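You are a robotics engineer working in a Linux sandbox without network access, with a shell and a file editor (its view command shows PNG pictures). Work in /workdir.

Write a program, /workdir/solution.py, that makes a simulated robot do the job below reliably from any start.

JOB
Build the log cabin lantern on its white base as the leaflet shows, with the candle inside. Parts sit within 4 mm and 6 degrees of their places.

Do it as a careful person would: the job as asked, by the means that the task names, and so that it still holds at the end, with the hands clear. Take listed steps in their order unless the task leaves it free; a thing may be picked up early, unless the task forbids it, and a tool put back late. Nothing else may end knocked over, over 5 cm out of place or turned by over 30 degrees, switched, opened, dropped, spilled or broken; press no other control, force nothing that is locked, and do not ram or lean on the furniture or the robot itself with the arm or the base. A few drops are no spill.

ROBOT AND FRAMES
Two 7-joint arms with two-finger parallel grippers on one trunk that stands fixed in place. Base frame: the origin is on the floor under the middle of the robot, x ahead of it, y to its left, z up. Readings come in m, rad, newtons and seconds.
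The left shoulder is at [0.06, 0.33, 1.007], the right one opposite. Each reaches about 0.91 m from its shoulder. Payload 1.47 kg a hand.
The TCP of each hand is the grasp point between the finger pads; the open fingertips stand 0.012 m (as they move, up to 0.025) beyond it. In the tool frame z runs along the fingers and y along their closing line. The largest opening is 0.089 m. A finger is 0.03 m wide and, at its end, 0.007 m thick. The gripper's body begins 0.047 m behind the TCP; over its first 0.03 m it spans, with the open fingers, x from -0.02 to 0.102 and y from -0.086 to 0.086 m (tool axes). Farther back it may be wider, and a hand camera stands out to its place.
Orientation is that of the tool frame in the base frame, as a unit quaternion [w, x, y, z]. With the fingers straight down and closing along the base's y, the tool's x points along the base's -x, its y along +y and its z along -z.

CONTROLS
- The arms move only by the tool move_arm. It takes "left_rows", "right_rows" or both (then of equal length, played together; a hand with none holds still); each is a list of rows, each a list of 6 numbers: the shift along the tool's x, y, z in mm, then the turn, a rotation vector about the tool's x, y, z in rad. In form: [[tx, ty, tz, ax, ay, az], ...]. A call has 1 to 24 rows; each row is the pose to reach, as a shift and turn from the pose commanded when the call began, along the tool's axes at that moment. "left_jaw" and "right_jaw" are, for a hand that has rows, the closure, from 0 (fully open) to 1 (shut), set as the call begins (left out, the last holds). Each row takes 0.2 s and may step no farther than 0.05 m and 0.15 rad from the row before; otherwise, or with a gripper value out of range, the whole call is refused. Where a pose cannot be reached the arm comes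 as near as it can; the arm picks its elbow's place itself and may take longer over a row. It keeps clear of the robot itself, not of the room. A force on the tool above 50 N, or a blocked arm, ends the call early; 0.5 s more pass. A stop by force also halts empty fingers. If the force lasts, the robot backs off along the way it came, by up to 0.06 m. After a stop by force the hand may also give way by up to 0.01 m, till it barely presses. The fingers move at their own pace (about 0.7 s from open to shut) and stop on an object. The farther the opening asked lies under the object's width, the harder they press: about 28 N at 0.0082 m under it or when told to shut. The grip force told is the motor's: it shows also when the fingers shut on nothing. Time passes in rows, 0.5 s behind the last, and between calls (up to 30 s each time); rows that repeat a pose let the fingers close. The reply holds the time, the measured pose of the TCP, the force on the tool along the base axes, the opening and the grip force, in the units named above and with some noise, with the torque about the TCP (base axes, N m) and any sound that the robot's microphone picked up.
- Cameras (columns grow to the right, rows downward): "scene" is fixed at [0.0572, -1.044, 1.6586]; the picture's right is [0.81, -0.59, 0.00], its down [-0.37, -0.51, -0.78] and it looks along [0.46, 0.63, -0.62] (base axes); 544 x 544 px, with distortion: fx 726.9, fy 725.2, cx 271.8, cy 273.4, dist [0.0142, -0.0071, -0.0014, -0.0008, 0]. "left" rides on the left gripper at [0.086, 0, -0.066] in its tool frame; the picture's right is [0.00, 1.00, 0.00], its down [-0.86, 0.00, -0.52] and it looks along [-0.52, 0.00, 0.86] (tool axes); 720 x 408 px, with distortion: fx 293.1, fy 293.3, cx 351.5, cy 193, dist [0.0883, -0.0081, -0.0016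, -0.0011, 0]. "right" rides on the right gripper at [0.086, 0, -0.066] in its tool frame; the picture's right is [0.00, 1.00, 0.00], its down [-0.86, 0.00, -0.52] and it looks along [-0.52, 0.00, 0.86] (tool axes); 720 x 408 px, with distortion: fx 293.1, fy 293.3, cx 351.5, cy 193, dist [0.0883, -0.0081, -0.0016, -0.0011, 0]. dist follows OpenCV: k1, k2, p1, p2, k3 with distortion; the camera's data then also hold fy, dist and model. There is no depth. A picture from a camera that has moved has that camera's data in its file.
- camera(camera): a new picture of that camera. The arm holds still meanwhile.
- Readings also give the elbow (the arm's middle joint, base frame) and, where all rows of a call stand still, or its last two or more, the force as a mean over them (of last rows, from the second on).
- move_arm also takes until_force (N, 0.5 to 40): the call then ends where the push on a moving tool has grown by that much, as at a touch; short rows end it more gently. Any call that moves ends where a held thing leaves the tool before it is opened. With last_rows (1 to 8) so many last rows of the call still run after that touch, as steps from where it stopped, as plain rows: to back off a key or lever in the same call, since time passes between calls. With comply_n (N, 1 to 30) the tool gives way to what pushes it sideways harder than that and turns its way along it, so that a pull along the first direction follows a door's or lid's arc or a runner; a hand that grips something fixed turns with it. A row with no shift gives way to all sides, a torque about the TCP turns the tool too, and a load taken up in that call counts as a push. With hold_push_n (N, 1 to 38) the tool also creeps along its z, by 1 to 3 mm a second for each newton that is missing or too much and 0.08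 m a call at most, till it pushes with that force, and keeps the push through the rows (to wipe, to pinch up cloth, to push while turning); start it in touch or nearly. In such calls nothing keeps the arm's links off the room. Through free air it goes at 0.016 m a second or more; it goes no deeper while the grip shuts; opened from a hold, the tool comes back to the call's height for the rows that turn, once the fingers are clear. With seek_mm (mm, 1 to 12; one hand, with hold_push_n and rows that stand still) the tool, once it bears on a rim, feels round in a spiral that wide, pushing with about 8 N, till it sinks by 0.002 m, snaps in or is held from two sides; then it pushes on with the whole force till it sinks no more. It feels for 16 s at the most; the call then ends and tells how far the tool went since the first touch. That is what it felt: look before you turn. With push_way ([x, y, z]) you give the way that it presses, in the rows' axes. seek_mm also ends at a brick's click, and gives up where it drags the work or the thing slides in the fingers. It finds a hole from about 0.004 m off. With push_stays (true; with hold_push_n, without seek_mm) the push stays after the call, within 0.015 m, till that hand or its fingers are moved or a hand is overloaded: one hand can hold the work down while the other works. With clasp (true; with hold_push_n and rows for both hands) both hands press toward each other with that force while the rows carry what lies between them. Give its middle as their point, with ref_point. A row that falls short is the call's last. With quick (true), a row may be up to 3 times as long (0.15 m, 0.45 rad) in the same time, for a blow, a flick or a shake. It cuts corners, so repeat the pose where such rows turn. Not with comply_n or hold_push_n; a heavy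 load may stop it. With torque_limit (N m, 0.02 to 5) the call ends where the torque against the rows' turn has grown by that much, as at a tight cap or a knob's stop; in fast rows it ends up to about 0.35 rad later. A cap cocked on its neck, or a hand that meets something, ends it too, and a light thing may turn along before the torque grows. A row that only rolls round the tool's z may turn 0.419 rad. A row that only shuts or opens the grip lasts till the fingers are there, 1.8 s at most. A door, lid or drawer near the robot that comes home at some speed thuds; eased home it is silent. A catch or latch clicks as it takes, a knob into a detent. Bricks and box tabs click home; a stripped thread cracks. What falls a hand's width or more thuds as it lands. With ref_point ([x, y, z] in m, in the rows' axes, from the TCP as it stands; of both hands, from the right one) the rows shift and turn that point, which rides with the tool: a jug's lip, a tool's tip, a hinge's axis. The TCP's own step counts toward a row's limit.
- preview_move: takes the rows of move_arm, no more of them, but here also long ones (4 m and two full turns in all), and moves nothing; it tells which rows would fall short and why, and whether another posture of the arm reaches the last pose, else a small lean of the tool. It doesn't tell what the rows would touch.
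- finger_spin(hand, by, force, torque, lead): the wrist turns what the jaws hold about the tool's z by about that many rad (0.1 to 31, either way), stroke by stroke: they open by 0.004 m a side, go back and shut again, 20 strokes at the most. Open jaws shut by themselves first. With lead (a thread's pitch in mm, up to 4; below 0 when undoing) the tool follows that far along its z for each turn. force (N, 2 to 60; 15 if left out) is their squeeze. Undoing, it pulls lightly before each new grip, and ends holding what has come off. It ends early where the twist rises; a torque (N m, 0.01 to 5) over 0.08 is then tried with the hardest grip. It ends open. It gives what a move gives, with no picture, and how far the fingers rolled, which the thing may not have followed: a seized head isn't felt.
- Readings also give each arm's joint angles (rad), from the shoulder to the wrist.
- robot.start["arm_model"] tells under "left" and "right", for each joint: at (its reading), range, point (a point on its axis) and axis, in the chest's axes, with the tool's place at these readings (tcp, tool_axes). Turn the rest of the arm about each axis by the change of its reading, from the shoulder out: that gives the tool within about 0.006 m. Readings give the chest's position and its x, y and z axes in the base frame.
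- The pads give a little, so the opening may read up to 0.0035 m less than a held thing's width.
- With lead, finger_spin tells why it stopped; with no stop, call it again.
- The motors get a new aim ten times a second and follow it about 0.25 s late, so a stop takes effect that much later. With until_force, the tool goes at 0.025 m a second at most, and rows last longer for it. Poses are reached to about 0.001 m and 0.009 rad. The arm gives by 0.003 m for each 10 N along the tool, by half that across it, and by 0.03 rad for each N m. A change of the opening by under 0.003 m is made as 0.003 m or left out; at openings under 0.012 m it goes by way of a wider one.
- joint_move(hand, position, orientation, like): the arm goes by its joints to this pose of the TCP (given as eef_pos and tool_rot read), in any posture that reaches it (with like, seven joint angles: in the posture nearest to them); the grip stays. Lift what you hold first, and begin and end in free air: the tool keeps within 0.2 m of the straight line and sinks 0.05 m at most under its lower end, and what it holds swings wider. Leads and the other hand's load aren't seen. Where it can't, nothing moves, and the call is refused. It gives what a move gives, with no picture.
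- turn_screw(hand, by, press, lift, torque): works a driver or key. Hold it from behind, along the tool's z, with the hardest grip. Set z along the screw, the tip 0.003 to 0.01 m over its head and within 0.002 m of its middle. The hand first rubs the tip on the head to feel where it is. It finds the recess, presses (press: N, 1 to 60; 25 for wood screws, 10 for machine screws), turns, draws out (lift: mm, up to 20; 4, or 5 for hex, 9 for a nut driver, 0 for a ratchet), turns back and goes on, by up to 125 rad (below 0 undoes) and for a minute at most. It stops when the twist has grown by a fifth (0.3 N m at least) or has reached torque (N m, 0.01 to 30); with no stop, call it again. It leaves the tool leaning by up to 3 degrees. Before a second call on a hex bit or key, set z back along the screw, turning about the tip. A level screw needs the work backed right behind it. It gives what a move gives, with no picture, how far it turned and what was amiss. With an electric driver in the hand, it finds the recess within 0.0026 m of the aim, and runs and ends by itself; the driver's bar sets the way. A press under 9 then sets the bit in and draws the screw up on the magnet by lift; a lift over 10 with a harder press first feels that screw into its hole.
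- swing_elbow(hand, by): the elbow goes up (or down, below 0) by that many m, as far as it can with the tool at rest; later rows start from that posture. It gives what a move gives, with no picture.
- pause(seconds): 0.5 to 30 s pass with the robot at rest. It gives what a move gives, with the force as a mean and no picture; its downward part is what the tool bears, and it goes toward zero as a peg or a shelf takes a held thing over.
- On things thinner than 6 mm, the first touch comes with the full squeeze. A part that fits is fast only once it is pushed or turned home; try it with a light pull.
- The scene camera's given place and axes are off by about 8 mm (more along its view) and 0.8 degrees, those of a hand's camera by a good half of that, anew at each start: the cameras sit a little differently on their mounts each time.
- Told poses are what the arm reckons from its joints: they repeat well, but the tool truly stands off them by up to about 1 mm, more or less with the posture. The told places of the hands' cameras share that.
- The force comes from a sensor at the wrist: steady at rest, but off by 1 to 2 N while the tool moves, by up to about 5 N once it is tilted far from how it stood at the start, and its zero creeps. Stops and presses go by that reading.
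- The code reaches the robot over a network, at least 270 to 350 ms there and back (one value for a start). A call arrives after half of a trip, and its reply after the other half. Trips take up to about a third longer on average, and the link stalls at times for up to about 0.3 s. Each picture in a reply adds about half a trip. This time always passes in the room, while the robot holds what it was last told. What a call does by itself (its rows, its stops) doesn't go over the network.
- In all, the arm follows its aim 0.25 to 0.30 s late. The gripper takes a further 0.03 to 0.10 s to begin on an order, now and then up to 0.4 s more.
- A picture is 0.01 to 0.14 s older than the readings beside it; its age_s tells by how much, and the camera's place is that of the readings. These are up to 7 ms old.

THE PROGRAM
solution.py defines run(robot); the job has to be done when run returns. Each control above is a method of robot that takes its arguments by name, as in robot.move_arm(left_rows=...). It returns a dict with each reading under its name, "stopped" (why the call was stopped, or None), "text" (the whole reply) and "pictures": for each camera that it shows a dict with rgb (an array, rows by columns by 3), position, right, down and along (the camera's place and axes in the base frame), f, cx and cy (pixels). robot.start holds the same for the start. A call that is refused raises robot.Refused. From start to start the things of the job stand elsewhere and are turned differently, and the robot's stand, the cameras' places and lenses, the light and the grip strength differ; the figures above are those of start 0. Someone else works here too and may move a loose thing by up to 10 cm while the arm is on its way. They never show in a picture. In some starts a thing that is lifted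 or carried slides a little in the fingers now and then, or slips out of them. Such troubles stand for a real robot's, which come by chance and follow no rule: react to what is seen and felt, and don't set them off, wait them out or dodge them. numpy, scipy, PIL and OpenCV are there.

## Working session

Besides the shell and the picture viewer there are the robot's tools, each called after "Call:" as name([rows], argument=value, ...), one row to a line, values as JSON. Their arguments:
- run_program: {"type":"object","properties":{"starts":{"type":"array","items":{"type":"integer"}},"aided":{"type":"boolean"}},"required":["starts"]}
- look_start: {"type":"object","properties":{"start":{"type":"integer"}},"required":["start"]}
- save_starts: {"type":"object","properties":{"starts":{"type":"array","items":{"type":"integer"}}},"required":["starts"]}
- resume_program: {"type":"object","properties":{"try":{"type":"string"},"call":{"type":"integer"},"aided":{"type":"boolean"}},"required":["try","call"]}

Start 0 reads:
t: 0.0
left_eef_pos: [0.4461, 0.123, 1.0313]
left_tool_rot: [0.0, 0.0, 1.0, 0.0]
left_force: [0.0, 0.0, 0.0]
left_wrist_torque: [0.0, 0.0, 0.0]
left_grip_width: 0.0888
left_gripper_force: 0.0
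left_joint angles: [0.714, -0.141, -0.208, 2.007, -0.03, 1.272, -2.625]
left_elbow: [0.0739, 0.3322, 1.3041]
right_eef_pos: [0.4134, -0.2098, 1.0779]
right_tool_rot: [0.0, 0.001, 1.0, 0.0]
right_force: [0.0, 0.0, 0.0]
right_wrist_torque: [0.0, 0.0, 0.0]
right_grip_width: 0.0888
right_gripper_force: 0.1
right_joint angles: [1.386, -0.571, -0.787, 2.059, -0.393, 1.511, -2.431]
right_elbow: [0.073, -0.4618, 1.2738]
chest position: [-0.0002, 0.0, 1.0071]
chest axes: [[1.0, -0.0004, 0.0], [0.0004, 1.0, 0.0], [0.0, 0.0, 1.0]]
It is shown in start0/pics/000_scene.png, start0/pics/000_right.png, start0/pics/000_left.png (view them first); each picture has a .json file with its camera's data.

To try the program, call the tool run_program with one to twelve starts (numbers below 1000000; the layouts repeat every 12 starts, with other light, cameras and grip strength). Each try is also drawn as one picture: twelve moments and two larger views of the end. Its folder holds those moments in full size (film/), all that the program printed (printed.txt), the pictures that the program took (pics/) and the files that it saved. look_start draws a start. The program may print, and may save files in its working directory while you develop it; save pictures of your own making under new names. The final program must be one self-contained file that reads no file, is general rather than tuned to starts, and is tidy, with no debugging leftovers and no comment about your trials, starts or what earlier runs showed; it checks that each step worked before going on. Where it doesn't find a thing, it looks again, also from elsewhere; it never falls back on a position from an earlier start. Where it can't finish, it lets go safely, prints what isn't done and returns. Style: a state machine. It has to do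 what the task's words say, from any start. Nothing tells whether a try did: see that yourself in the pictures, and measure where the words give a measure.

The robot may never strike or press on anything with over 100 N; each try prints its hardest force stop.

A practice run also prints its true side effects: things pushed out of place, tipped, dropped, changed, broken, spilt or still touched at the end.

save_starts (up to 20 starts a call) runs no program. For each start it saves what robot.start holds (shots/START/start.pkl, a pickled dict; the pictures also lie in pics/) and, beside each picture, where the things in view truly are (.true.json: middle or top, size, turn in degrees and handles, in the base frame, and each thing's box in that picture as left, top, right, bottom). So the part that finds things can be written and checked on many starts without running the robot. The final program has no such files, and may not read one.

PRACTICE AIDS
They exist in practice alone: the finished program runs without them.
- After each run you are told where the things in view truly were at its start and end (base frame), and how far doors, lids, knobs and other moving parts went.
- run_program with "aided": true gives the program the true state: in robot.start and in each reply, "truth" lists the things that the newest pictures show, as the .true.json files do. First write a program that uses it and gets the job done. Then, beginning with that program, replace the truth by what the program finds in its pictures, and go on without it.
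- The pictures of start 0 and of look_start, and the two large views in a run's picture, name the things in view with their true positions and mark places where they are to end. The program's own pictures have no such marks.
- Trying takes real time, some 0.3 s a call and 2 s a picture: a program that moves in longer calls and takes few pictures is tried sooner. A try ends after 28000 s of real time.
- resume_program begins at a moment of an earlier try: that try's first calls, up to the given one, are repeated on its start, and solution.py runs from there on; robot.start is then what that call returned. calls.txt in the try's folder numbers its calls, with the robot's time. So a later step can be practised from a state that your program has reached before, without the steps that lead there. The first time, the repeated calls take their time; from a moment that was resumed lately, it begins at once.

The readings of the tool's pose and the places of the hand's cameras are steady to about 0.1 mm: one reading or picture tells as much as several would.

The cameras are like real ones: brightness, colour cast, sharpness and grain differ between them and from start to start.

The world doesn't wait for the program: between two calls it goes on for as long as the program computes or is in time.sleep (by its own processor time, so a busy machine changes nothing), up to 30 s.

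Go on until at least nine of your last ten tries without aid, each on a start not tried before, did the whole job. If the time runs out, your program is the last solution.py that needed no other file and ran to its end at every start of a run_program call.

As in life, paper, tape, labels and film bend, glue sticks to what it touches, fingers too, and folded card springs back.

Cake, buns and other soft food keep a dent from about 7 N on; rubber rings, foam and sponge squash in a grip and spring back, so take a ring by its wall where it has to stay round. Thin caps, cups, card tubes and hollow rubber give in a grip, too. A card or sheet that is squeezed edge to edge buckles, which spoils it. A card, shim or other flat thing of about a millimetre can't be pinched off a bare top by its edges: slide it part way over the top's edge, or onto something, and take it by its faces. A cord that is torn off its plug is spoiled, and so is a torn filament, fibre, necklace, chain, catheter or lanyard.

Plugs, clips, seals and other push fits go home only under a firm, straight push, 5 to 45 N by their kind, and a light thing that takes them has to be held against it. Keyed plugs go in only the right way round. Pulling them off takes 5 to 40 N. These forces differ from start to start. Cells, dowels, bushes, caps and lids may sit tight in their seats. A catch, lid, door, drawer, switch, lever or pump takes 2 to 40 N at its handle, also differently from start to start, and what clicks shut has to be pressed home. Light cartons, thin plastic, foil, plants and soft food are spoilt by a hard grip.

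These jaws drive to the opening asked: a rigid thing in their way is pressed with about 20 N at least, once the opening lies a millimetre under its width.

```bash
cd /workdir; ls -laR . | head -50; cat start0/pics/*.json; nproc; free -g; python3 -V; pip list 2>/dev/null
```

```text
.:
total 16
drwxr-xr-x  4 agent agent 4096 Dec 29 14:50 .
drwxr-xr-x 22 root  root  4096 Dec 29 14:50 ..
drwxr-xr-x  2 agent agent 4096 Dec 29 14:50 pics
drwxr-xr-x  3 agent agent 4096 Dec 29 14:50 start0

./pics:
total 8
drwxr-xr-x 2 agent agent 4096 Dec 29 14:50 .
drwxr-xr-x 4 agent agent 4096 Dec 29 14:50 ..

./start0:
total 12
drwxr-xr-x 3 agent agent 4096 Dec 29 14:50 .
drwxr-xr-x 4 agent agent 4096 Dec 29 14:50 ..
drwxr-xr-x 2 agent agent 4096 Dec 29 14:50 pics

./start0/pics:
total 1332
drwxr-xr-x 2 agent agent   4096 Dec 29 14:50 .
drwxr-xr-x 3 agent agent   4096 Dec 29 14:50 ..
-rw-r--r-- 1 agent agent    277 Jan  1  1970 000_left.json
-rw-r--r-- 1 agent agent 398666 Jan  1  1970 000_left.png
-rw-r--r-- 1 agent agent    274 Jan  1  1970 000_right.json
-rw-r--r-- 1 agent agent 436285 Jan  1  1970 000_right.png
-rw-r--r-- 1 agent agent    277 Jan  1  1970 000_scene.json
-rw-r--r-- 1 agent agent 503097 Jan  1  1970 000_scene.png
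{"position": [0.3598, 0.1228, 1.0982], "right": [0.0011, 1.0, -0.0007], "down": [0.8564, -0.0006, 0.5162], "along": [0.5162, -0.0012, -0.8564], "f": 293.1, "cx": 351.5, "cy": 193.0, "fy": 293.3, "dist": [0.0883, -0.0081, -0.0016, -0.0011, 0], "model": "radial", "age_s": 0.026}{"position": [0.3268, -0.2098, 1.1441], "right": [0.0025, 1.0, 0.0], "down": [0.8562, -0.0021, 0.5166], "along": [0.5166, -0.0013, -0.8562], "f": 293.1, "cx": 351.5, "cy": 193.0, "fy": 293.3, "dist": [0.0883, -0.0081, -0.0016, -0.0011, 0], "model": "radial", "age_s": 0.034}{"position": [0.0572, -1.044, 1.6586], "right": [0.8103, -0.586, 0.0], "down": [-0.3655, -0.5054, -0.7817], "along": [0.4581, 0.6334, -0.6237], "f": 726.9, "cx": 271.8, "cy": 273.4, "fy": 725.2, "dist": [0.0142, -0.0071, -0.0014, -0.0008, 0], "model": "radial", "age_s": 0.033}2
               total        used        free      shared  buff/cache   available
Mem:               3           0           3           0           0           3
Swap:              0           0           0
Python 3.13.15
```

View /workdir/start0/pics/000_scene.png

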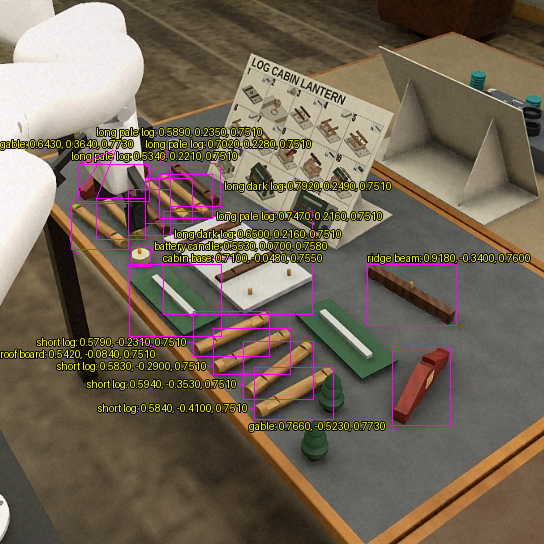

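View /workdir/start0/pics/000_right.png

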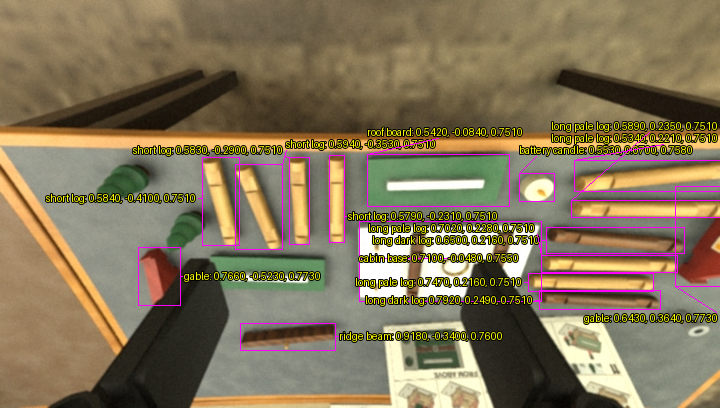

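View /workdir/start0/pics/000_left.png

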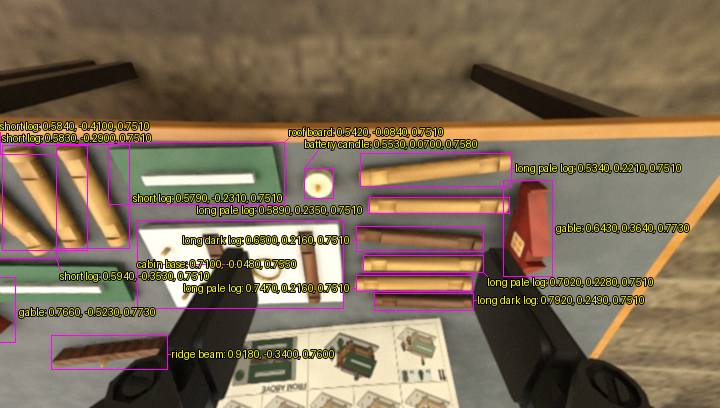

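Call:
save_starts(starts=[0,1,2,3,4,5,6,7,8,9,10,11])

```text
shots/0: start.pkl, pics/000_scene.true.json, pics/000_right.true.json, pics/000_left.true.json
shots/1: start.pkl, pics/000_scene.true.json, pics/000_right.true.json, pics/000_left.true.json
shots/2: start.pkl, pics/000_scene.true.json, pics/000_right.true.json, pics/000_left.true.json
shots/3: start.pkl, pics/000_scene.true.json, pics/000_right.true.json, pics/000_left.true.json
shots/4: start.pkl, pics/000_scene.true.json, pics/000_right.true.json, pics/000_left.true.json
shots/5: start.pkl, pics/000_scene.true.json, pics/000_right.true.json, pics/000_left.true.json
shots/6: start.pkl, pics/000_scene.true.json, pics/000_right.true.json, pics/000_left.true.json
shots/7: start.pkl, pics/000_scene.true.json, pics/000_right.true.json, pics/000_left.true.json
shots/8: start.pkl, pics/000_scene.true.json, pics/000_right.true.json, pics/000_left.true.json
shots/9: start.pkl, pics/000_scene.true.json, pics/000_right.true.json, pics/000_left.true.json
shots/10: start.pkl, pics/000_scene.true.json, pics/000_right.true.json, pics/000_left.true.json
shots/11: start.pkl, pics/000_scene.true.json, pics/000_right.true.json, pics/000_left.true.json
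```

```bash
cd /workdir; ls shots/0/pics; cat shots/0/pics/000_scene.true.json; python3 -c "
import pickle
s=pickle.load(open('shots/0/start.pkl','rb'))
for k,v in s.items():
    if k=='pictures':
        for c,p in v.items(): print(c,{a:(b.shape if a=='rgb' else b) for a,b in p.items()})
    else: print(k,':',v)
"
```

```text
000_left.json
000_left.png
000_left.true.json
000_right.json
000_right.png
000_right.true.json
000_scene.json
000_scene.png
000_scene.true.json
{"time_s": 0.0, "things": [{"name": "cabin base", "centre": [0.71, -0.048, 0.755], "size": [0.29, 0.17, 0.03], "yaw": -88.0, "tilt": 0, "foot_top_z": [0.74, 0.77], "box": [163, 211, 312, 314]}, {"name": "battery candle", "centre": [0.553, 0.07, 0.758], "size": [0.038, 0.038, 0.036], "yaw": -73.0, "tilt": 0, "foot_top_z": [0.74, 0.776], "box": [131, 247, 150, 266]}, {"name": "long dark log", "centre": [0.65, 0.216, 0.751], "size": [0.19, 0.023, 0.022], "yaw": -95.0, "tilt": 0, "foot_top_z": [0.74, 0.762], "box": [128, 189, 170, 235]}, {"name": "long dark log", "centre": [0.792, 0.249, 0.751], "size": [0.19, 0.023, 0.022], "yaw": -91.0, "tilt": 0, "foot_top_z": [0.74, 0.762], "box": [170, 163, 220, 206]}, {"name": "short log", "centre": [0.579, -0.231, 0.751], "size": [0.15, 0.023, 0.022], "yaw": -1.0, "tilt": 0, "foot_top_z": [0.74, 0.762], "box": [193, 311, 269, 356]}, {"name": "short log", "centre": [0.583, -0.29, 0.751], "size": [0.15, 0.023, 0.022], "yaw": -2.0, "tilt": 0, "foot_top_z": [0.74, 0.762], "box": [213, 328, 290, 374]}, {"name": "long pale log", "centre": [0.534, 0.221, 0.751], "size": [0.19, 0.023, 0.022], "yaw": -83.0, "tilt": 0, "foot_top_z": [0.74, 0.762], "box": [71, 203, 128, 249]}, {"name": "long pale log", "centre": [0.702, 0.228, 0.751], "size": [0.19, 0.023, 0.022], "yaw": -89.0, "tilt":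 0, "foot_top_z": [0.74, 0.762], "box": [145, 178, 192, 223]}, {"name": "short log", "centre": [0.594, -0.353, 0.751], "size": [0.15, 0.023, 0.022], "yaw": 10.0, "tilt": 0, "foot_top_z": [0.74, 0.762], "box": [243, 341, 313, 399]}, {"name": "short log", "centre": [0.584, -0.41, 0.751], "size": [0.15, 0.023, 0.022], "yaw": -1.0, "tilt": 0, "foot_top_z": [0.74, 0.762], "box": [254, 367, 333, 419]}, {"name": "long pale log", "centre": [0.589, 0.235, 0.751], "size": [0.19, 0.023, 0.022], "yaw": -90.0, "tilt": 0, "foot_top_z": [0.74, 0.762], "box": [96, 198, 145, 239]}, {"name": "long pale log", "centre": [0.747, 0.216, 0.751], "size": [0.19, 0.023, 0.022], "yaw": -89.0, "tilt": 0, "foot_top_z": [0.74, 0.762], "box": [159, 174, 212, 218]}, {"name": "gable", "centre": [0.643, 0.364, 0.773], "size": [0.172, 0.022, 0.066], "yaw": 3.0, "tilt": 0, "foot_top_z": [0.74, 0.806], "box": [78, 164, 149, 201]}, {"name": "gable", "centre": [0.766, -0.523, 0.773], "size": [0.172, 0.022, 0.066], "yaw": 20.0, "tilt": 0, "foot_top_z": [0.74, 0.806], "box": [392, 347, 450, 425]}, {"name": "ridge beam", "centre": [0.918, -0.34, 0.76], "size": [0.196, 0.018, 0.04], "yaw": -83.0, "tilt": 0, "foot_top_z": [0.74, 0.78], "box": [367, 264, 456, 325]}, {"name": "roof board", "centre": [0.542, -0.084, 0.751], "size": [0.2, 0.081, 0.023], "yaw": -88.0, "tilt": 0, "foot_top_z": [0.74, 0.763], "box": [129, 264, 221, 336]}]}stopped : None
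text : t: 0.0
left_eef_pos: [0.4461, 0.123, 1.0313]
left_tool_rot: [0.0, 0.0, 1.0, 0.0]
left_force: [0.0, 0.0, 0.0]
left_wrist_torque: [0.0, 0.0, 0.0]
left_grip_width: 0.0888
left_gripper_force: 0.0
left_joint angles: [0.714, -0.141, -0.208, 2.007, -0.03, 1.272, -2.625]
left_elbow: [0.0739, 0.3322, 1.3041]
right_eef_pos: [0.4134, -0.2098, 1.0779]
right_tool_rot: [0.0, 0.001, 1.0, 0.0]
right_force: [0.0, 0.0, 0.0]
right_wrist_torque: [0.0, 0.0, 0.0]
right_grip_width: 0.0888
right_gripper_force: 0.1
right_joint angles: [1.386, -0.571, -0.787, 2.059, -0.393, 1.511, -2.431]
right_elbow: [0.073, -0.4618, 1.2738]
chest position: [-0.0002, 0.0, 1.0071]
chest axes: [[1.0, -0.0004, 0.0], [0.0004, 1.0, 0.0], [0.0, 0.0, 1.0]]
t : 0.0
left_eef_pos : [0.4461, 0.123, 1.0313]
left_tool_rot : [0.0, 0.0, 1.0, 0.0]
left_force : [0.0, 0.0, 0.0]
left_wrist_torque : [0.0, 0.0, 0.0]
left_grip_width : 0.0888
left_gripper_force : 0.0
left_joint angles : [0.714, -0.141, -0.208, 2.007, -0.03, 1.272, -2.625]
left_elbow : [0.0739, 0.3322, 1.3041]
right_eef_pos : [0.4134, -0.2098, 1.0779]
right_tool_rot : [0.0, 0.001, 1.0, 0.0]
right_force : [0.0, 0.0, 0.0]
right_wrist_torque : [0.0, 0.0, 0.0]
right_grip_width : 0.0888
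right_gripper_force : 0.1
right_joint angles : [1.386, -0.571, -0.787, 2.059, -0.393, 1.511, -2.431]
right_elbow : [0.073, -0.4618, 1.2738]
chest position : [-0.0002, 0.0, 1.0071]
chest axes : [[1.0, -0.0004, 0.0], [0.0004, 1.0, 0.0], [0.0, 0.0, 1.0]]
scene {'position': array([ 0.0572, -1.044 ,  1.6586]), 'right': array([ 0.8103, -0.586 ,  0.    ]), 'down': array([-0.3655, -0.5054, -0.7817]), 'along': array([ 0.4581,  0.6334, -0.6237]), 'f': 726.9, 'cx': 271.8, 'cy': 273.4, 'fy': 725.2, 'dist': array([ 0.0142, -0.0071, -0.0014, -0.0008,  0.    ]), 'model': 'radial', 'age_s': 0.033, 'rgb': (544, 544, 3)}
right {'position': array([ 0.3268, -0.2098,  1.1441]), 'right': array([0.0025, 1.    , 0.    ]), 'down': array([ 0.8562, -0.0021,  0.5166]), 'along': array([ 0.5166, -0.0013, -0.8562]), 'f': 293.1, 'cx': 351.5, 'cy': 193.0, 'fy': 293.3, 'dist': array([ 0.0883, -0.0081, -0.0016, -0.0011,  0.    ]), 'model': 'radial', 'age_s': 0.034, 'rgb': (408, 720, 3)}
left {'position': array([0.3598, 0.1228, 1.0982]), 'right': array([ 1.1e-03,  1.0e+00, -7.0e-04]), 'down': array([ 8.564e-01, -6.000e-04,  5.162e-01]), 'along': array([ 0.5162, -0.0012, -0.8564]), 'f': 293.1, 'cx': 351.5, 'cy': 193.0, 'fy': 293.3, 'dist': array([ 0.0883, -0.0081, -0.0016, -0.0011,  0.    ]), 'model': 'radial', 'age_s': 0.026, 'rgb': (408, 720, 3)}
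arm_model : {'left': {'at': [0.71314, -0.1412, -0.20735, 2.00678, -0.03019, 1.27322, -2.62515], 'range': [[-3.05433, 3.05433], [-2.02458, 2.05949], [-3.05433, 3.05433], [-0.05236, 3.15905], [-3.05433, 3.05433], [-1.65806, 3.10669], [-3.05433, 3.05433]], 'point': [[0.06, 0.33, 0.0], [0.06, 0.33, 0.0], [0.0288, 0.357, 0.2901], [0.0744, 0.3319, 0.2973], [0.3799, 0.1609, 0.271], [0.3799, 0.1609, 0.271], [0.446, 0.1233, 0.174]], 'axis': [[0.0, 0.0, -1.0], [0.6543, 0.7563, 0.0], [0.1064, -0.0921, -0.99], [0.4861, 0.8734, -0.029], [-0.8312, 0.4724, 0.2932], [0.4941, 0.8694, -0.0002], [0.0, 0.0002, 1.0]], 'slides': [False, False, False, False, False, False, False], 'tcp': [0.446, 0.1233, 0.0242], 'tool_axes': [[-1.0, 0.0004, 0.0], [0.0004, 1.0, -0.0002], [0.0, -0.0002, -1.0]]}, 'right': {'at': [1.38544, -0.57037, -0.78767, 2.05966, -0.39322, 1.51111, -2.43194], 'range': [[-3.05433, 3.05433], [-2.02458, 2.05949], [-3.05433, 3.05433], [-0.05236, 3.15905], [-3.05433, 3.05433], [-1.65806, 3.10669], [-3.05433, 3.05433]], 'point': [[0.06, -0.33, 0.0], [0.06, -0.33, 0.0], [0.0308, -0.4855, 0.2466], [0.0731, -0.4617, 0.2666], [0.3554, -0.2592, 0.3179], [0.3554, -0.2592, 0.3179], [0.4132, -0.2097, 0.2209]], 'axis': [[0.0, 0.0, 1.0], [-0.9829, 0.1844, 0.0], [-0.0996, -0.5307, 0.8417], [-0.5835, 0.7163, 0.3827], [0.7583, 0.6492, -0.0589], [-0.6503, 0.7597, 0.0001], [0.0005, 0.0006, -1.0]], 'slides': [False, False, False, False, False, False, False], 'tcp': [0.4133, -0.2096, 0.0711], 'tool_axes': [[-1.0, 0.0017, -0.0005], [0.0017, 1.0, 0.0006], [0.0005, 0.0006, -1.0]]}}
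```

```bash
cd /workdir; mkdir -p w; python3 -c "
import pickle,numpy as np,cv2,json
ims=[]
for i in range(12):
    s=pickle.load(open(f'shots/{i}/start.pkl','rb'))
    ims.append(s['pictures']['scene']['rgb'])
    print(i,s['left_eef_pos'],s['right_eef_pos'],s['left_tool_rot'],s['right_tool_rot'],s['pictures']['scene']['position'],s['pictures']['left']['f'], s['chest position'])
    T={}
    for c in ['scene','left','right']:
        for t in json.load(open(f'shots/{i}/pics/000_{c}.true.json'))['things']:
            T[(t['name'],tuple(t['centre']))]=t
    for k in sorted(T): 
        t=T[k]; print('    ',t['name'],t['centre'],t['size'],t['yaw'],t['tilt'])
m=np.vstack([np.hstack(ims[i*3:i*3+3]) for i in range(2)])
cv2.imwrite('w/m0.png',m[:,:,::-1])
m=np.vstack([np.hstack(ims[6+i*3:6+i*3+3]) for i in range(2)])
cv2.imwrite('w/m1.png',m[:,:,::-1])
"
```

```text
0 [0.4461, 0.123, 1.0313] [0.4134, -0.2098, 1.0779] [0.0, 0.0, 1.0, 0.0] [0.0, 0.001, 1.0, 0.0] [ 0.0572 -1.044   1.6586] 293.1 [-0.0002, 0.0, 1.0071]
     battery candle [0.553, 0.07, 0.758] [0.038, 0.038, 0.036] -73.0 0
     cabin base [0.71, -0.048, 0.755] [0.29, 0.17, 0.03] -88.0 0
     gable [0.643, 0.364, 0.773] [0.172, 0.022, 0.066] 3.0 0
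     gable [0.766, -0.523, 0.773] [0.172, 0.022, 0.066] 20.0 0
     long dark log [0.65, 0.216, 0.751] [0.19, 0.023, 0.022] -95.0 0
     long dark log [0.792, 0.249, 0.751] [0.19, 0.023, 0.022] -91.0 0
     long pale log [0.534, 0.221, 0.751] [0.19, 0.023, 0.022] -83.0 0
     long pale log [0.589, 0.235, 0.751] [0.19, 0.023, 0.022] -90.0 0
     long pale log [0.702, 0.228, 0.751] [0.19, 0.023, 0.022] -89.0 0
     long pale log [0.747, 0.216, 0.751] [0.19, 0.023, 0.022] -89.0 0
     ridge beam [0.918, -0.34, 0.76] [0.196, 0.018, 0.04] -83.0 0
     roof board [0.542, -0.084, 0.751] [0.2, 0.081, 0.023] -88.0 0
     short log [0.579, -0.231, 0.751] [0.15, 0.023, 0.022] -1.0 0
     short log [0.583, -0.29, 0.751] [0.15, 0.023, 0.022] -2.0 0
     short log [0.584, -0.41, 0.751] [0.15, 0.023, 0.022] -1.0 0
     short log [0.594, -0.353, 0.751] [0.15, 0.023, 0.022] 10.0 0
1 [0.441, 0.1393, 1.0012] [0.4322, -0.2473, 1.0399] [0.0, 0.001, 1.0, 0.0] [0.0, 0.0, 1.0, -0.001] [0.6294 0.7013 1.5855] 293.1 [-0.0, -0.0001, 1.0069]
     battery candle [0.528, 0.075, 0.758] [0.038, 0.038, 0.036] -75.0 0
     cabin base [0.712, -0.046, 0.755] [0.29, 0.17, 0.03] -88.0 0
     gable [0.642, 0.386, 0.773] [0.172, 0.022, 0.066] 0.0 0
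     gable [0.803, -0.509, 0.773] [0.172, 0.022, 0.066] -20.0 0
     long dark log [0.637, 0.249, 0.751] [0.19, 0.023, 0.022] -86.0 0
     long dark log [0.81, 0.249, 0.751] [0.19, 0.023, 0.022] -88.0 0
     long pale log [0.539, 0.228, 0.751] [0.19, 0.023, 0.022] -97.0 0
     long pale log [0.589, 0.235, 0.751] [0.19, 0.023, 0.022] -90.0 0
     long pale log [0.697, 0.219, 0.751] [0.19, 0.023, 0.022] -86.0 0
     long pale log [0.75, 0.236, 0.751] [0.19, 0.023, 0.022] -94.0 0
     ridge beam [0.886, -0.344, 0.76] [0.196, 0.018, 0.04] -106.0 0
     roof board [0.548, -0.078, 0.751] [0.2, 0.081, 0.023] -93.0 0
     short log [0.579, -0.299, 0.751] [0.15, 0.023, 0.022] 5.0 0
     short log [0.589, -0.354, 0.751] [0.15, 0.023, 0.022] 1.0 0
     short log [0.592, -0.239, 0.751] [0.15, 0.023, 0.022] -6.0 0
     short log [0.595, -0.401, 0.751] [0.15, 0.023, 0.022] -4.0 0
2 [0.4885, 0.074, 0.9869] [0.415, -0.2829, 1.0896] [-0.001, 0.0, 1.0, 0.0] [-0.001, 0.0, 1.0, -0.001] [ 0.4904 -0.7817  1.5666] 293.1 [-0.0002, -0.0, 1.007]
     battery candle [0.583, 0.059, 0.758] [0.038, 0.038, 0.036] -90.0 0
     cabin base [0.726, -0.054, 0.755] [0.29, 0.17, 0.03] -89.0 0
     gable [0.629, 0.396, 0.773] [0.172, 0.022, 0.066] -17.0 0
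     gable [0.746, -0.498, 0.773] [0.172, 0.022, 0.066] -1.0 0
     long dark log [0.639, 0.21, 0.751] [0.19, 0.023, 0.022] -96.0 0
     long dark log [0.807, 0.208, 0.751] [0.19, 0.023, 0.022] -89.0 0
     long pale log [0.522, 0.244, 0.751] [0.19, 0.023, 0.022] -83.0 0
     long pale log [0.586, 0.248, 0.751] [0.19, 0.023, 0.022] -88.0 0
     long pale log [0.709, 0.222, 0.751] [0.19, 0.023, 0.022] -91.0 0
     long pale log [0.755, 0.249, 0.751] [0.19, 0.023, 0.022] -91.0 0
     ridge beam [0.845, -0.361, 0.76] [0.196, 0.018, 0.04] -112.0 0
     roof board [0.553, -0.086, 0.751] [0.2, 0.081, 0.023] -90.0 0
     short log [0.579, -0.308, 0.751] [0.15, 0.023, 0.022] -1.0 0
     short log [0.582, -0.236, 0.751] [0.15, 0.023, 0.022] 4.0 0
     short log [0.593, -0.419, 0.751] [0.15, 0.023, 0.022] 1.0 0
     short log [0.6, -0.35, 0.751] [0.15, 0.023, 0.022] 0.0 0
3 [0.4908, 0.0936, 0.9886] [0.3961, -0.2395, 1.0674] [0.002, 0.0, 1.0, 0.0] [0.0, 0.001, 1.0, 0.0] [0.6263 0.7269 1.5927] 293.1 [0.0001, -0.0, 1.0069]
     battery candle [0.564, 0.051, 0.758] [0.038, 0.038, 0.036] -84.0 0
     cabin base [0.712, -0.029, 0.755] [0.29, 0.17, 0.03] -92.0 0
     gable [0.585, 0.39, 0.773] [0.172, 0.022, 0.066] 16.0 0
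     gable [0.858, -0.496, 0.773] [0.172, 0.022, 0.066] -16.0 0
     long dark log [0.643, 0.235, 0.751] [0.19, 0.023, 0.022] -90.0 0
     long dark log [0.807, 0.247, 0.751] [0.19, 0.023, 0.022] -95.0 0
     long pale log [0.547, 0.216, 0.751] [0.19, 0.023, 0.022] -92.0 0
     long pale log [0.589, 0.235, 0.751] [0.19, 0.023, 0.022] -90.0 0
     long pale log [0.7, 0.232, 0.751] [0.19, 0.023, 0.022] -83.0 0
     long pale log [0.751, 0.235, 0.751] [0.19, 0.023, 0.022] -90.0 0
     ridge beam [0.881, -0.338, 0.76] [0.196, 0.018, 0.04] -81.0 0
     roof board [0.556, -0.101, 0.751] [0.2, 0.081, 0.023] -92.0 0
     short log [0.582, -0.359, 0.751] [0.15, 0.023, 0.022] -5.0 0
     short log [0.591, -0.295, 0.751] [0.15, 0.023, 0.022] -11.0 0
     short log [0.597, -0.413, 0.751] [0.15, 0.023, 0.022] -4.0 0
     short log [0.6, -0.24, 0.751] [0.15, 0.023, 0.022] 0.0 0
4 [0.4574, 0.0724, 0.9886] [0.4223, -0.2929, 1.0364] [0.0, 0.0, 1.0, 0.0] [0.0, 0.0, 1.0, 0.001] [ 0.4059 -0.7544  1.5656] 293.1 [0.0, -0.0001, 1.007]
     battery candle [0.53, 0.078, 0.758] [0.038, 0.038, 0.036] -102.0 0
     cabin base [0.717, -0.036, 0.755] [0.29, 0.17, 0.03] -91.0 0
     gable [0.606, 0.37, 0.773] [0.172, 0.022, 0.066] -4.0 0
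     gable [0.843, -0.51, 0.773] [0.172, 0.022, 0.066] -11.0 0
     long dark log [0.653, 0.235, 0.751] [0.19, 0.023, 0.022] -87.0 0
     long dark log [0.822, 0.265, 0.751] [0.19, 0.023, 0.022] -82.0 0
     long pale log [0.546, 0.215, 0.751] [0.19, 0.023, 0.022] -92.0 0
     long pale log [0.597, 0.237, 0.751] [0.19, 0.023, 0.022] -95.0 0
     long pale log [0.706, 0.234, 0.751] [0.19, 0.023, 0.022] -90.0 0
     long pale log [0.751, 0.235, 0.751] [0.19, 0.023, 0.022] -90.0 0
     ridge beam [0.916, -0.255, 0.76] [0.196, 0.018, 0.04] -109.0 0
     roof board [0.551, -0.084, 0.751] [0.2, 0.081, 0.023] -90.0 0
     short log [0.575, -0.28, 0.751] [0.15, 0.023, 0.022] 1.0 0
     short log [0.596, -0.405, 0.751] [0.15, 0.023, 0.022] -3.0 0
     short log [0.6, -0.338, 0.751] [0.15, 0.023, 0.022] 12.0 0
     short log [0.601, -0.228, 0.751] [0.15, 0.023, 0.022] 9.0 0
5 [0.4547, 0.0867, 0.9999] [0.41, -0.2153, 1.0501] [0.0, 0.001, 1.0, 0.0] [0.0, 0.001, 1.0, 0.0] [0.3795 0.4404 1.708 ] 293.1 [0.0001, 0.0001, 1.007]
     battery candle [0.586, 0.087, 0.758] [0.038, 0.038, 0.036] -88.0 0
     cabin base [0.716, -0.031, 0.755] [0.29, 0.17, 0.03] -87.0 0
     gable [0.603, 0.399, 0.773] [0.172, 0.022, 0.066] -14.0 0
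     gable [0.763, -0.511, 0.773] [0.172, 0.022, 0.066] -18.0 0
     long dark log [0.646, 0.253, 0.751] [0.19, 0.023, 0.022] -85.0 0
     long dark log [0.816, 0.274, 0.751] [0.19, 0.023, 0.022] -92.0 0
     long pale log [0.532, 0.245, 0.751] [0.19, 0.023, 0.022] -101.0 0
     long pale log [0.593, 0.24, 0.751] [0.19, 0.023, 0.022] -87.0 0
     long pale log [0.697, 0.235, 0.751] [0.19, 0.023, 0.022] -90.0 0
     long pale log [0.745, 0.239, 0.751] [0.19, 0.023, 0.022] -90.0 0
     ridge beam [0.918, -0.303, 0.76] [0.196, 0.018, 0.04] -56.0 0
     roof board [0.559, -0.103, 0.751] [0.2, 0.081, 0.023] -84.0 0
     short log [0.575, -0.302, 0.751] [0.15, 0.023, 0.022] 2.0 0
     short log [0.6, -0.24, 0.751] [0.15, 0.023, 0.022] 0.0 0
     short log [0.606, -0.407, 0.751] [0.15, 0.023, 0.022] -3.0 0
     short log [0.606, -0.36, 0.751] [0.15, 0.023, 0.022] -4.0 0
6 [0.4507, 0.1062, 1.0105] [0.4004, -0.2305, 1.0533] [0.0, 0.001, 1.0, 0.0] [0.0, 0.0, 1.0, 0.0] [0.4924 0.5047 1.7497] 293.1 [-0.0001, -0.0001, 1.007]
     battery candle [0.581, 0.064, 0.758] [0.038, 0.038, 0.036] -101.0 0
     cabin base [0.738, -0.025, 0.755] [0.29, 0.17, 0.03] -87.0 0
     gable [0.631, 0.388, 0.773] [0.172, 0.022, 0.066] -15.0 0
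     gable [0.737, -0.481, 0.773] [0.172, 0.022, 0.066] 9.0 0
     long dark log [0.64, 0.238, 0.751] [0.19, 0.023, 0.022] -93.0 0
     long dark log [0.815, 0.259, 0.751] [0.19, 0.023, 0.022] -96.0 0
     long pale log [0.513, 0.171, 0.751] [0.19, 0.023, 0.022] -93.0 0
     long pale log [0.584, 0.244, 0.751] [0.19, 0.023, 0.022] -92.0 0
     long pale log [0.707, 0.24, 0.751] [0.19, 0.023, 0.022] -87.0 0
     long pale log [0.754, 0.253, 0.751] [0.19, 0.023, 0.022] -91.0 0
     ridge beam [0.829, -0.323, 0.76] [0.196, 0.018, 0.04] -93.0 0
     roof board [0.555, -0.1, 0.751] [0.2, 0.081, 0.023] -89.0 0
     short log [0.6, -0.238, 0.751] [0.15, 0.023, 0.022] 4.0 0
     short log [0.609, -0.29, 0.751] [0.15, 0.023, 0.022] 7.0 0
     short log [0.61, -0.415, 0.751] [0.15, 0.023, 0.022] 1.0 0
     short log [0.612, -0.347, 0.751] [0.15, 0.023, 0.022] -3.0 0
7 [0.4552, 0.0831, 1.0177] [0.3844, -0.2577, 1.0752] [0.0, 0.001, 1.0, 0.0] [0.001, 0.001, 1.0, 0.0] [ 0.5135 -0.8156  1.5509] 293.1 [-0.0001, -0.0001, 1.007]
     battery candle [0.575, 0.059, 0.758] [0.038, 0.038, 0.036] -71.0 0
     cabin base [0.721, -0.065, 0.755] [0.29, 0.17, 0.03] -91.0 0
     gable [0.601, 0.397, 0.773] [0.172, 0.022, 0.066] -5.0 0
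     gable [0.759, -0.495, 0.773] [0.172, 0.022, 0.066] -5.0 0
     long dark log [0.654, 0.218, 0.751] [0.19, 0.023, 0.022] -92.0 0
     long dark log [0.819, 0.198, 0.751] [0.19, 0.023, 0.022] -104.0 0
     long pale log [0.545, 0.224, 0.751] [0.19, 0.023, 0.022] -90.0 0
     long pale log [0.593, 0.234, 0.751] [0.19, 0.023, 0.022] -93.0 0
     long pale log [0.698, 0.235, 0.751] [0.19, 0.023, 0.022] -90.0 0
     long pale log [0.75, 0.241, 0.751] [0.19, 0.023, 0.022] -85.0 0
     ridge beam [0.877, -0.295, 0.76] [0.196, 0.018, 0.04] -69.0 0
     roof board [0.553, -0.09, 0.751] [0.2, 0.081, 0.023] -94.0 0
     short log [0.572, -0.244, 0.751] [0.15, 0.023, 0.022] -4.0 0
     short log [0.594, -0.35, 0.751] [0.15, 0.023, 0.022] 5.0 0
     short log [0.596, -0.416, 0.751] [0.15, 0.023, 0.022] 2.0 0
     short log [0.6, -0.295, 0.751] [0.15, 0.023, 0.022] 0.0 0
8 [0.451, 0.1046, 1.0364] [0.3922, -0.2464, 1.0487] [0.0, 0.0, 1.0, 0.0] [0.0, 0.001, 1.0, 0.0] [ 0.3919 -0.8402  1.448 ] 293.1 [0.0, -0.0, 1.0071]
     battery candle [0.562, 0.072, 0.758] [0.038, 0.038, 0.036] -109.0 0
     cabin base [0.721, -0.05, 0.755] [0.29, 0.17, 0.03] -92.0 0
     gable [0.632, 0.396, 0.773] [0.172, 0.022, 0.066] -6.0 0
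     gable [0.764, -0.498, 0.773] [0.172, 0.022, 0.066] -18.0 0
     long dark log [0.654, 0.257, 0.751] [0.19, 0.023, 0.022] -87.0 0
     long dark log [0.863, 0.173, 0.751] [0.19, 0.023, 0.022] -87.0 0
     long pale log [0.528, 0.223, 0.751] [0.19, 0.023, 0.022] -87.0 0
     long pale log [0.604, 0.222, 0.751] [0.19, 0.023, 0.022] -94.0 0
     long pale log [0.704, 0.243, 0.751] [0.19, 0.023, 0.022] -87.0 0
     long pale log [0.761, 0.224, 0.751] [0.19, 0.023, 0.022] -95.0 0
     ridge beam [0.879, -0.287, 0.76] [0.196, 0.018, 0.04] -66.0 0
     roof board [0.549, -0.074, 0.751] [0.2, 0.081, 0.023] -96.0 0
     short log [0.582, -0.358, 0.751] [0.15, 0.023, 0.022] -4.0 0
     short log [0.594, -0.235, 0.751] [0.15, 0.023, 0.022] 1.0 0
     short log [0.601, -0.411, 0.751] [0.15, 0.023, 0.022] -4.0 0
     short log [0.61, -0.301, 0.751] [0.15, 0.023, 0.022] -7.0 0
9 [0.4477, 0.117, 1.0421] [0.418, -0.2708, 1.0609] [0.0, 0.001, 1.0, 0.0] [0.0, 0.001, 1.0, 0.0] [0.3093 0.7814 1.9632] 293.1 [0.0, 0.0, 1.0068]
     battery candle [0.528, 0.092, 0.758] [0.038, 0.038, 0.036] -77.0 0
     cabin base [0.716, -0.047, 0.755] [0.29, 0.17, 0.03] -91.0 0
     gable [0.596, 0.418, 0.773] [0.172, 0.022, 0.066] 22.0 0
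     gable [0.788, -0.5, 0.773] [0.172, 0.022, 0.066] -26.0 0
     long dark log [0.645, 0.228, 0.751] [0.19, 0.023, 0.022] -93.0 0
     long dark log [0.897, 0.22, 0.751] [0.19, 0.023, 0.022] -85.0 0
     long pale log [0.519, 0.258, 0.751] [0.19, 0.023, 0.022] -96.0 0
     long pale log [0.586, 0.256, 0.751] [0.19, 0.023, 0.022] -85.0 0
     long pale log [0.697, 0.235, 0.751] [0.19, 0.023, 0.022] -90.0 0
     long pale log [0.792, 0.222, 0.751] [0.19, 0.023, 0.022] -72.0 0
     ridge beam [0.86, -0.292, 0.76] [0.196, 0.018, 0.04] -90.0 0
     roof board [0.57, -0.054, 0.751] [0.2, 0.081, 0.023] -89.0 0
     short log [0.59, -0.353, 0.751] [0.15, 0.023, 0.022] -4.0 0
     short log [0.59, -0.301, 0.751] [0.15, 0.023, 0.022] -2.0 0
     short log [0.611, -0.407, 0.751] [0.15, 0.023, 0.022] 2.0 0
     short log [0.617, -0.24, 0.751] [0.15, 0.023, 0.022] 4.0 0
10 [0.4477, 0.1164, 1.0387] [0.4918, -0.2952, 1.0106] [0.0, 0.001, 1.0, 0.0] [0.0, 0.0, 1.0, 0.0] [0.4223 0.7112 1.5   ] 293.1 [0.0002, 0.0001, 1.007]
     battery candle [0.521, 0.09, 0.758] [0.038, 0.038, 0.036] -88.0 0
     cabin base [0.707, -0.03, 0.755] [0.29, 0.17, 0.03] -90.0 0
     gable [0.598, 0.402, 0.773] [0.172, 0.022, 0.066] -23.0 0
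     gable [0.749, -0.511, 0.773] [0.172, 0.022, 0.066] 11.0 0
     long dark log [0.657, 0.231, 0.751] [0.19, 0.023, 0.022] -89.0 0
     long dark log [0.803, 0.232, 0.751] [0.19, 0.023, 0.022] -84.0 0
     long pale log [0.538, 0.226, 0.751] [0.19, 0.023, 0.022] -96.0 0
     long pale log [0.59, 0.238, 0.751] [0.19, 0.023, 0.022] -89.0 0
     long pale log [0.697, 0.235, 0.751] [0.19, 0.023, 0.022] -90.0 0
     long pale log [0.751, 0.235, 0.751] [0.19, 0.023, 0.022] -90.0 0
     ridge beam [0.877, -0.289, 0.76] [0.196, 0.018, 0.04] -67.0 0
     roof board [0.557, -0.082, 0.751] [0.2, 0.081, 0.023] -91.0 0
     short log [0.59, -0.286, 0.751] [0.15, 0.023, 0.022] -5.0 0
     short log [0.602, -0.364, 0.751] [0.15, 0.023, 0.022] -2.0 0
     short log [0.603, -0.412, 0.751] [0.15, 0.023, 0.022] -2.0 0
     short log [0.606, -0.229, 0.751] [0.15, 0.023, 0.022] -8.0 0
11 [0.3779, 0.1029, 1.0726] [0.5376, -0.3445, 0.9831] [0.0, 0.0, 1.0, 0.0] [0.001, -0.001, 1.0, 0.0] [0.3488 0.7766 1.9312] 293.1 [0.0001, 0.0, 1.007]
     battery candle [0.563, 0.076, 0.758] [0.038, 0.038, 0.036] -105.0 0
     cabin base [0.712, -0.053, 0.755] [0.29, 0.17, 0.03] -89.0 0
     gable [0.63, 0.399, 0.773] [0.172, 0.022, 0.066] -6.0 0
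     gable [0.75, -0.506, 0.773] [0.172, 0.022, 0.066] -16.0 0
     long dark log [0.648, 0.263, 0.751] [0.19, 0.023, 0.022] -94.0 0
     long dark log [0.828, 0.234, 0.751] [0.19, 0.023, 0.022] -75.0 0
     long pale log [0.531, 0.224, 0.751] [0.19, 0.023, 0.022] -82.0 0
     long pale log [0.6, 0.24, 0.751] [0.19, 0.023, 0.022] -90.0 0
     long pale log [0.707, 0.24, 0.751] [0.19, 0.023, 0.022] -87.0 0
     long pale log [0.751, 0.235, 0.751] [0.19, 0.023, 0.022] -90.0 0
     ridge beam [0.854, -0.336, 0.76] [0.196, 0.018, 0.04] -88.0 0
     roof board [0.544, -0.078, 0.751] [0.2, 0.081, 0.023] -88.0 0
     short log [0.58, -0.398, 0.751] [0.15, 0.023, 0.022] 5.0 0
     short log [0.586, -0.288, 0.751] [0.15, 0.023, 0.022] 10.0 0
     short log [0.6, -0.233, 0.751] [0.15, 0.023, 0.022] 1.0 0
     short log [0.605, -0.348, 0.751] [0.15, 0.023, 0.022] 4.0 0
```

View /workdir/w/m0.png

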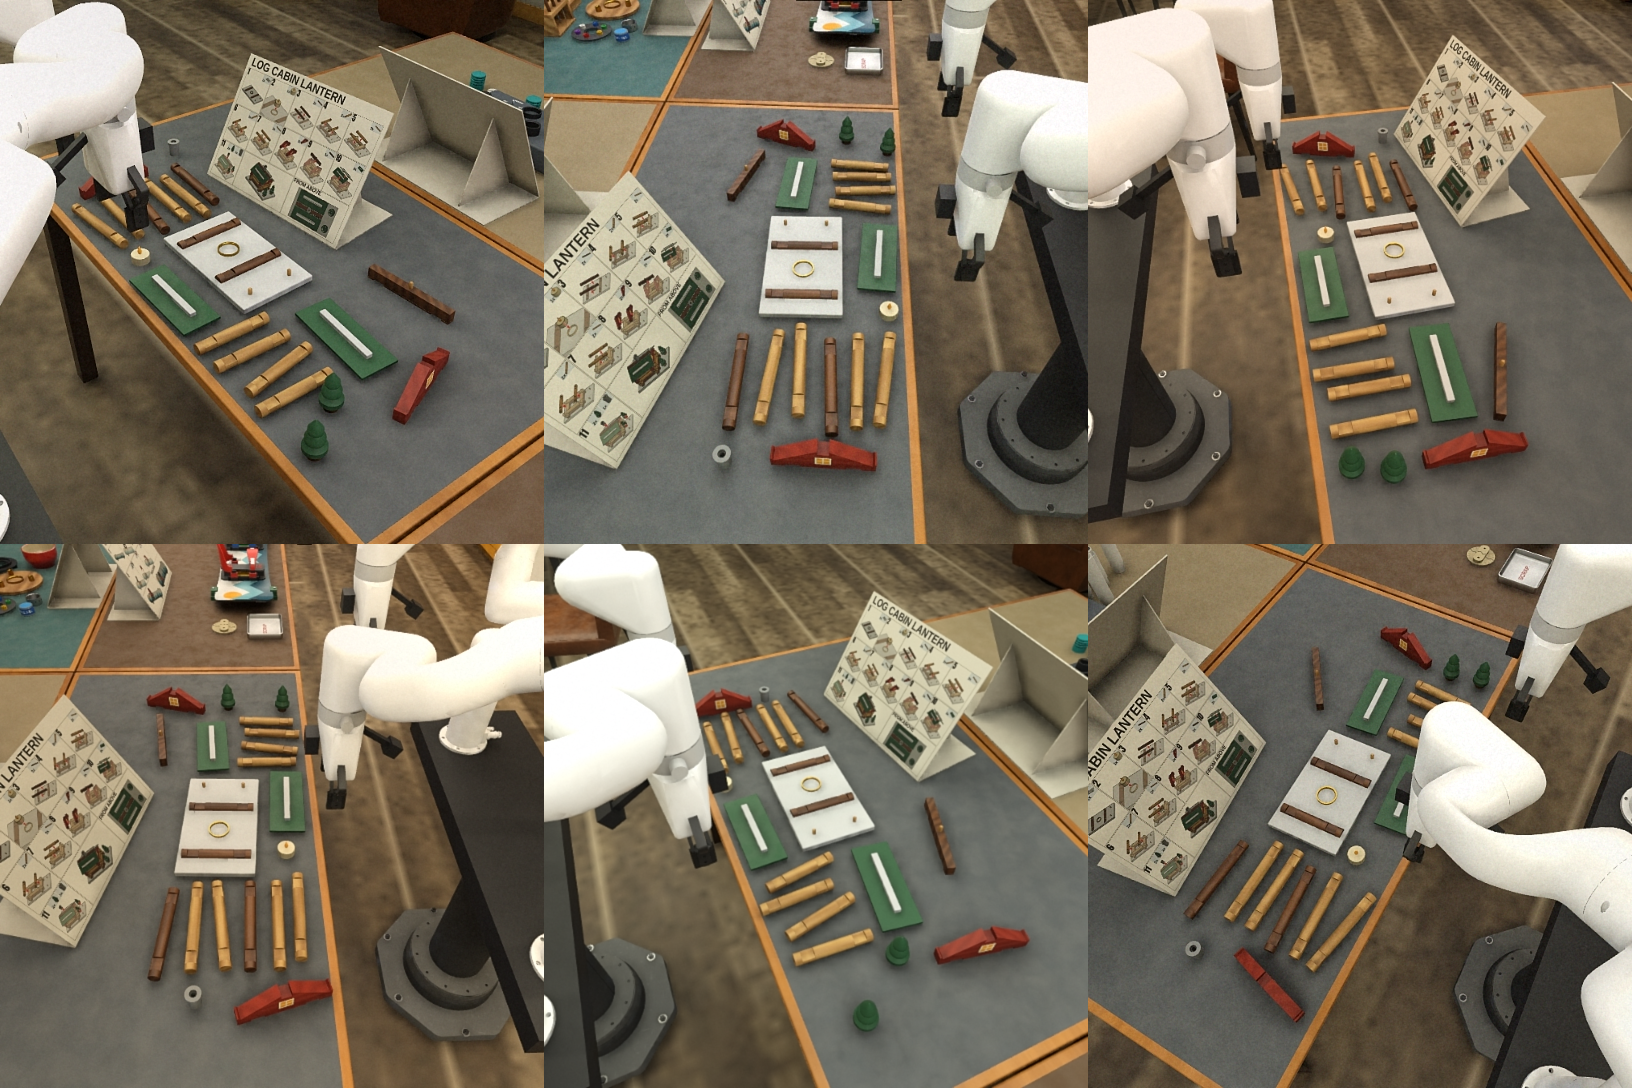

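View /workdir/w/m1.png

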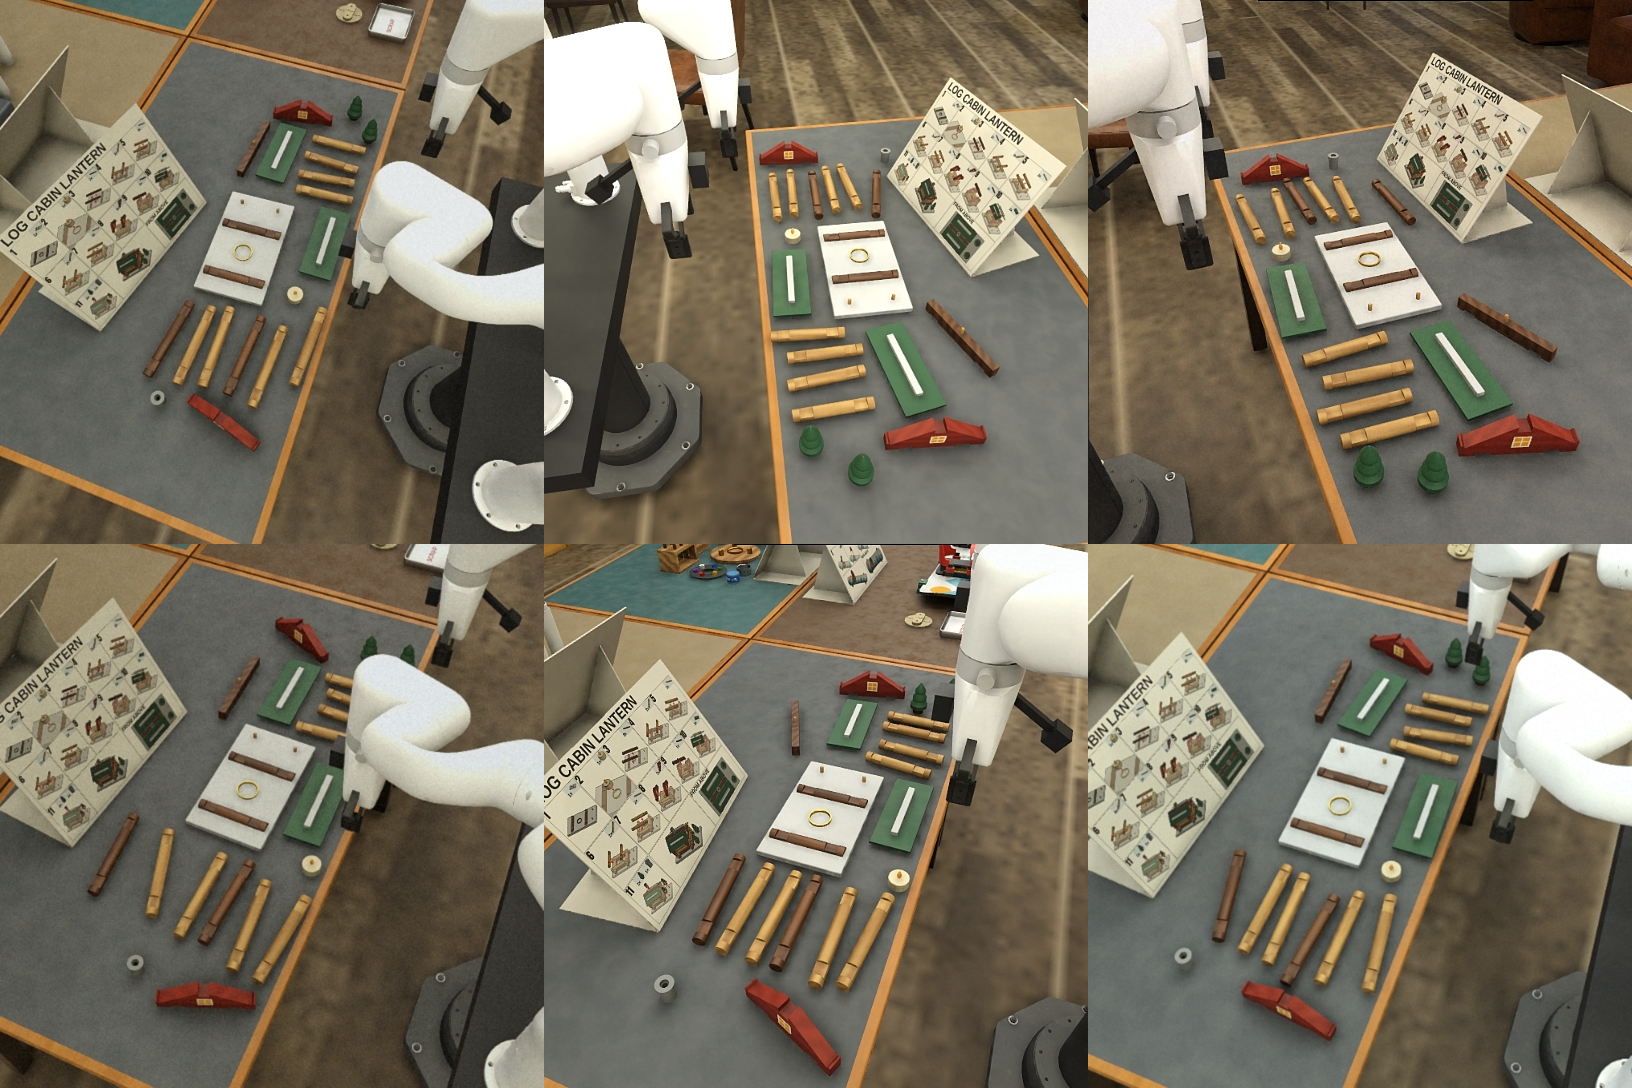

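```bash
cd /workdir; cat > w/geo.py <<'E'
import numpy as np, cv2, pickle, json
def rays(p, uv):
    uv=np.asarray(uv,float).reshape(-1,1,2)
    K=np.array([[p['f'],0,p['cx']],[0,p['fy'],p['cy']],[0,0,1]])
    n=cv2.undistortPoints(uv,K,np.array(p['dist'],float)).reshape(-1,2)
    return n[:,:1]*np.array(p['right'])+n[:,1:]*np.array(p['down'])+np.array(p['along'])
def onz(p,uv,z):
    d=rays(p,uv); o=np.array(p['position'])
    return o+d*((z-o[2])/d[:,2:])
E
python3 -c "
import sys; sys.path.insert(0,'w')
from geo import *
s=pickle.load(open('shots/0/start.pkl','rb'))
p=s['pictures']['scene']
print(onz(p,[(338,247),(207,181),(173,150),(314,455),(332,406)],0.74))
for z in (0.95,1.0,1.05): print(onz(p,[(391,112),(250,53)],z))
"
```

```text
[[ 0.89854414 -0.12051418  0.74      ]
 [ 0.81501967  0.27010002  0.74      ]
 [ 0.82481727  0.45065157  0.74      ]
 [ 0.52084964 -0.51406794  0.74      ]
 [ 0.60640716 -0.45403555  0.74      ]]
[[ 1.11530497 -0.02109748  0.95      ]
 [ 1.055231    0.42929592  0.95      ]]
[[ 1.04064332 -0.09327519  1.        ]
 [ 0.98480827  0.3253377   1.        ]]
[[ 0.96598166 -0.1654529   1.05      ]
 [ 0.91438553  0.22137948  1.05      ]]
```

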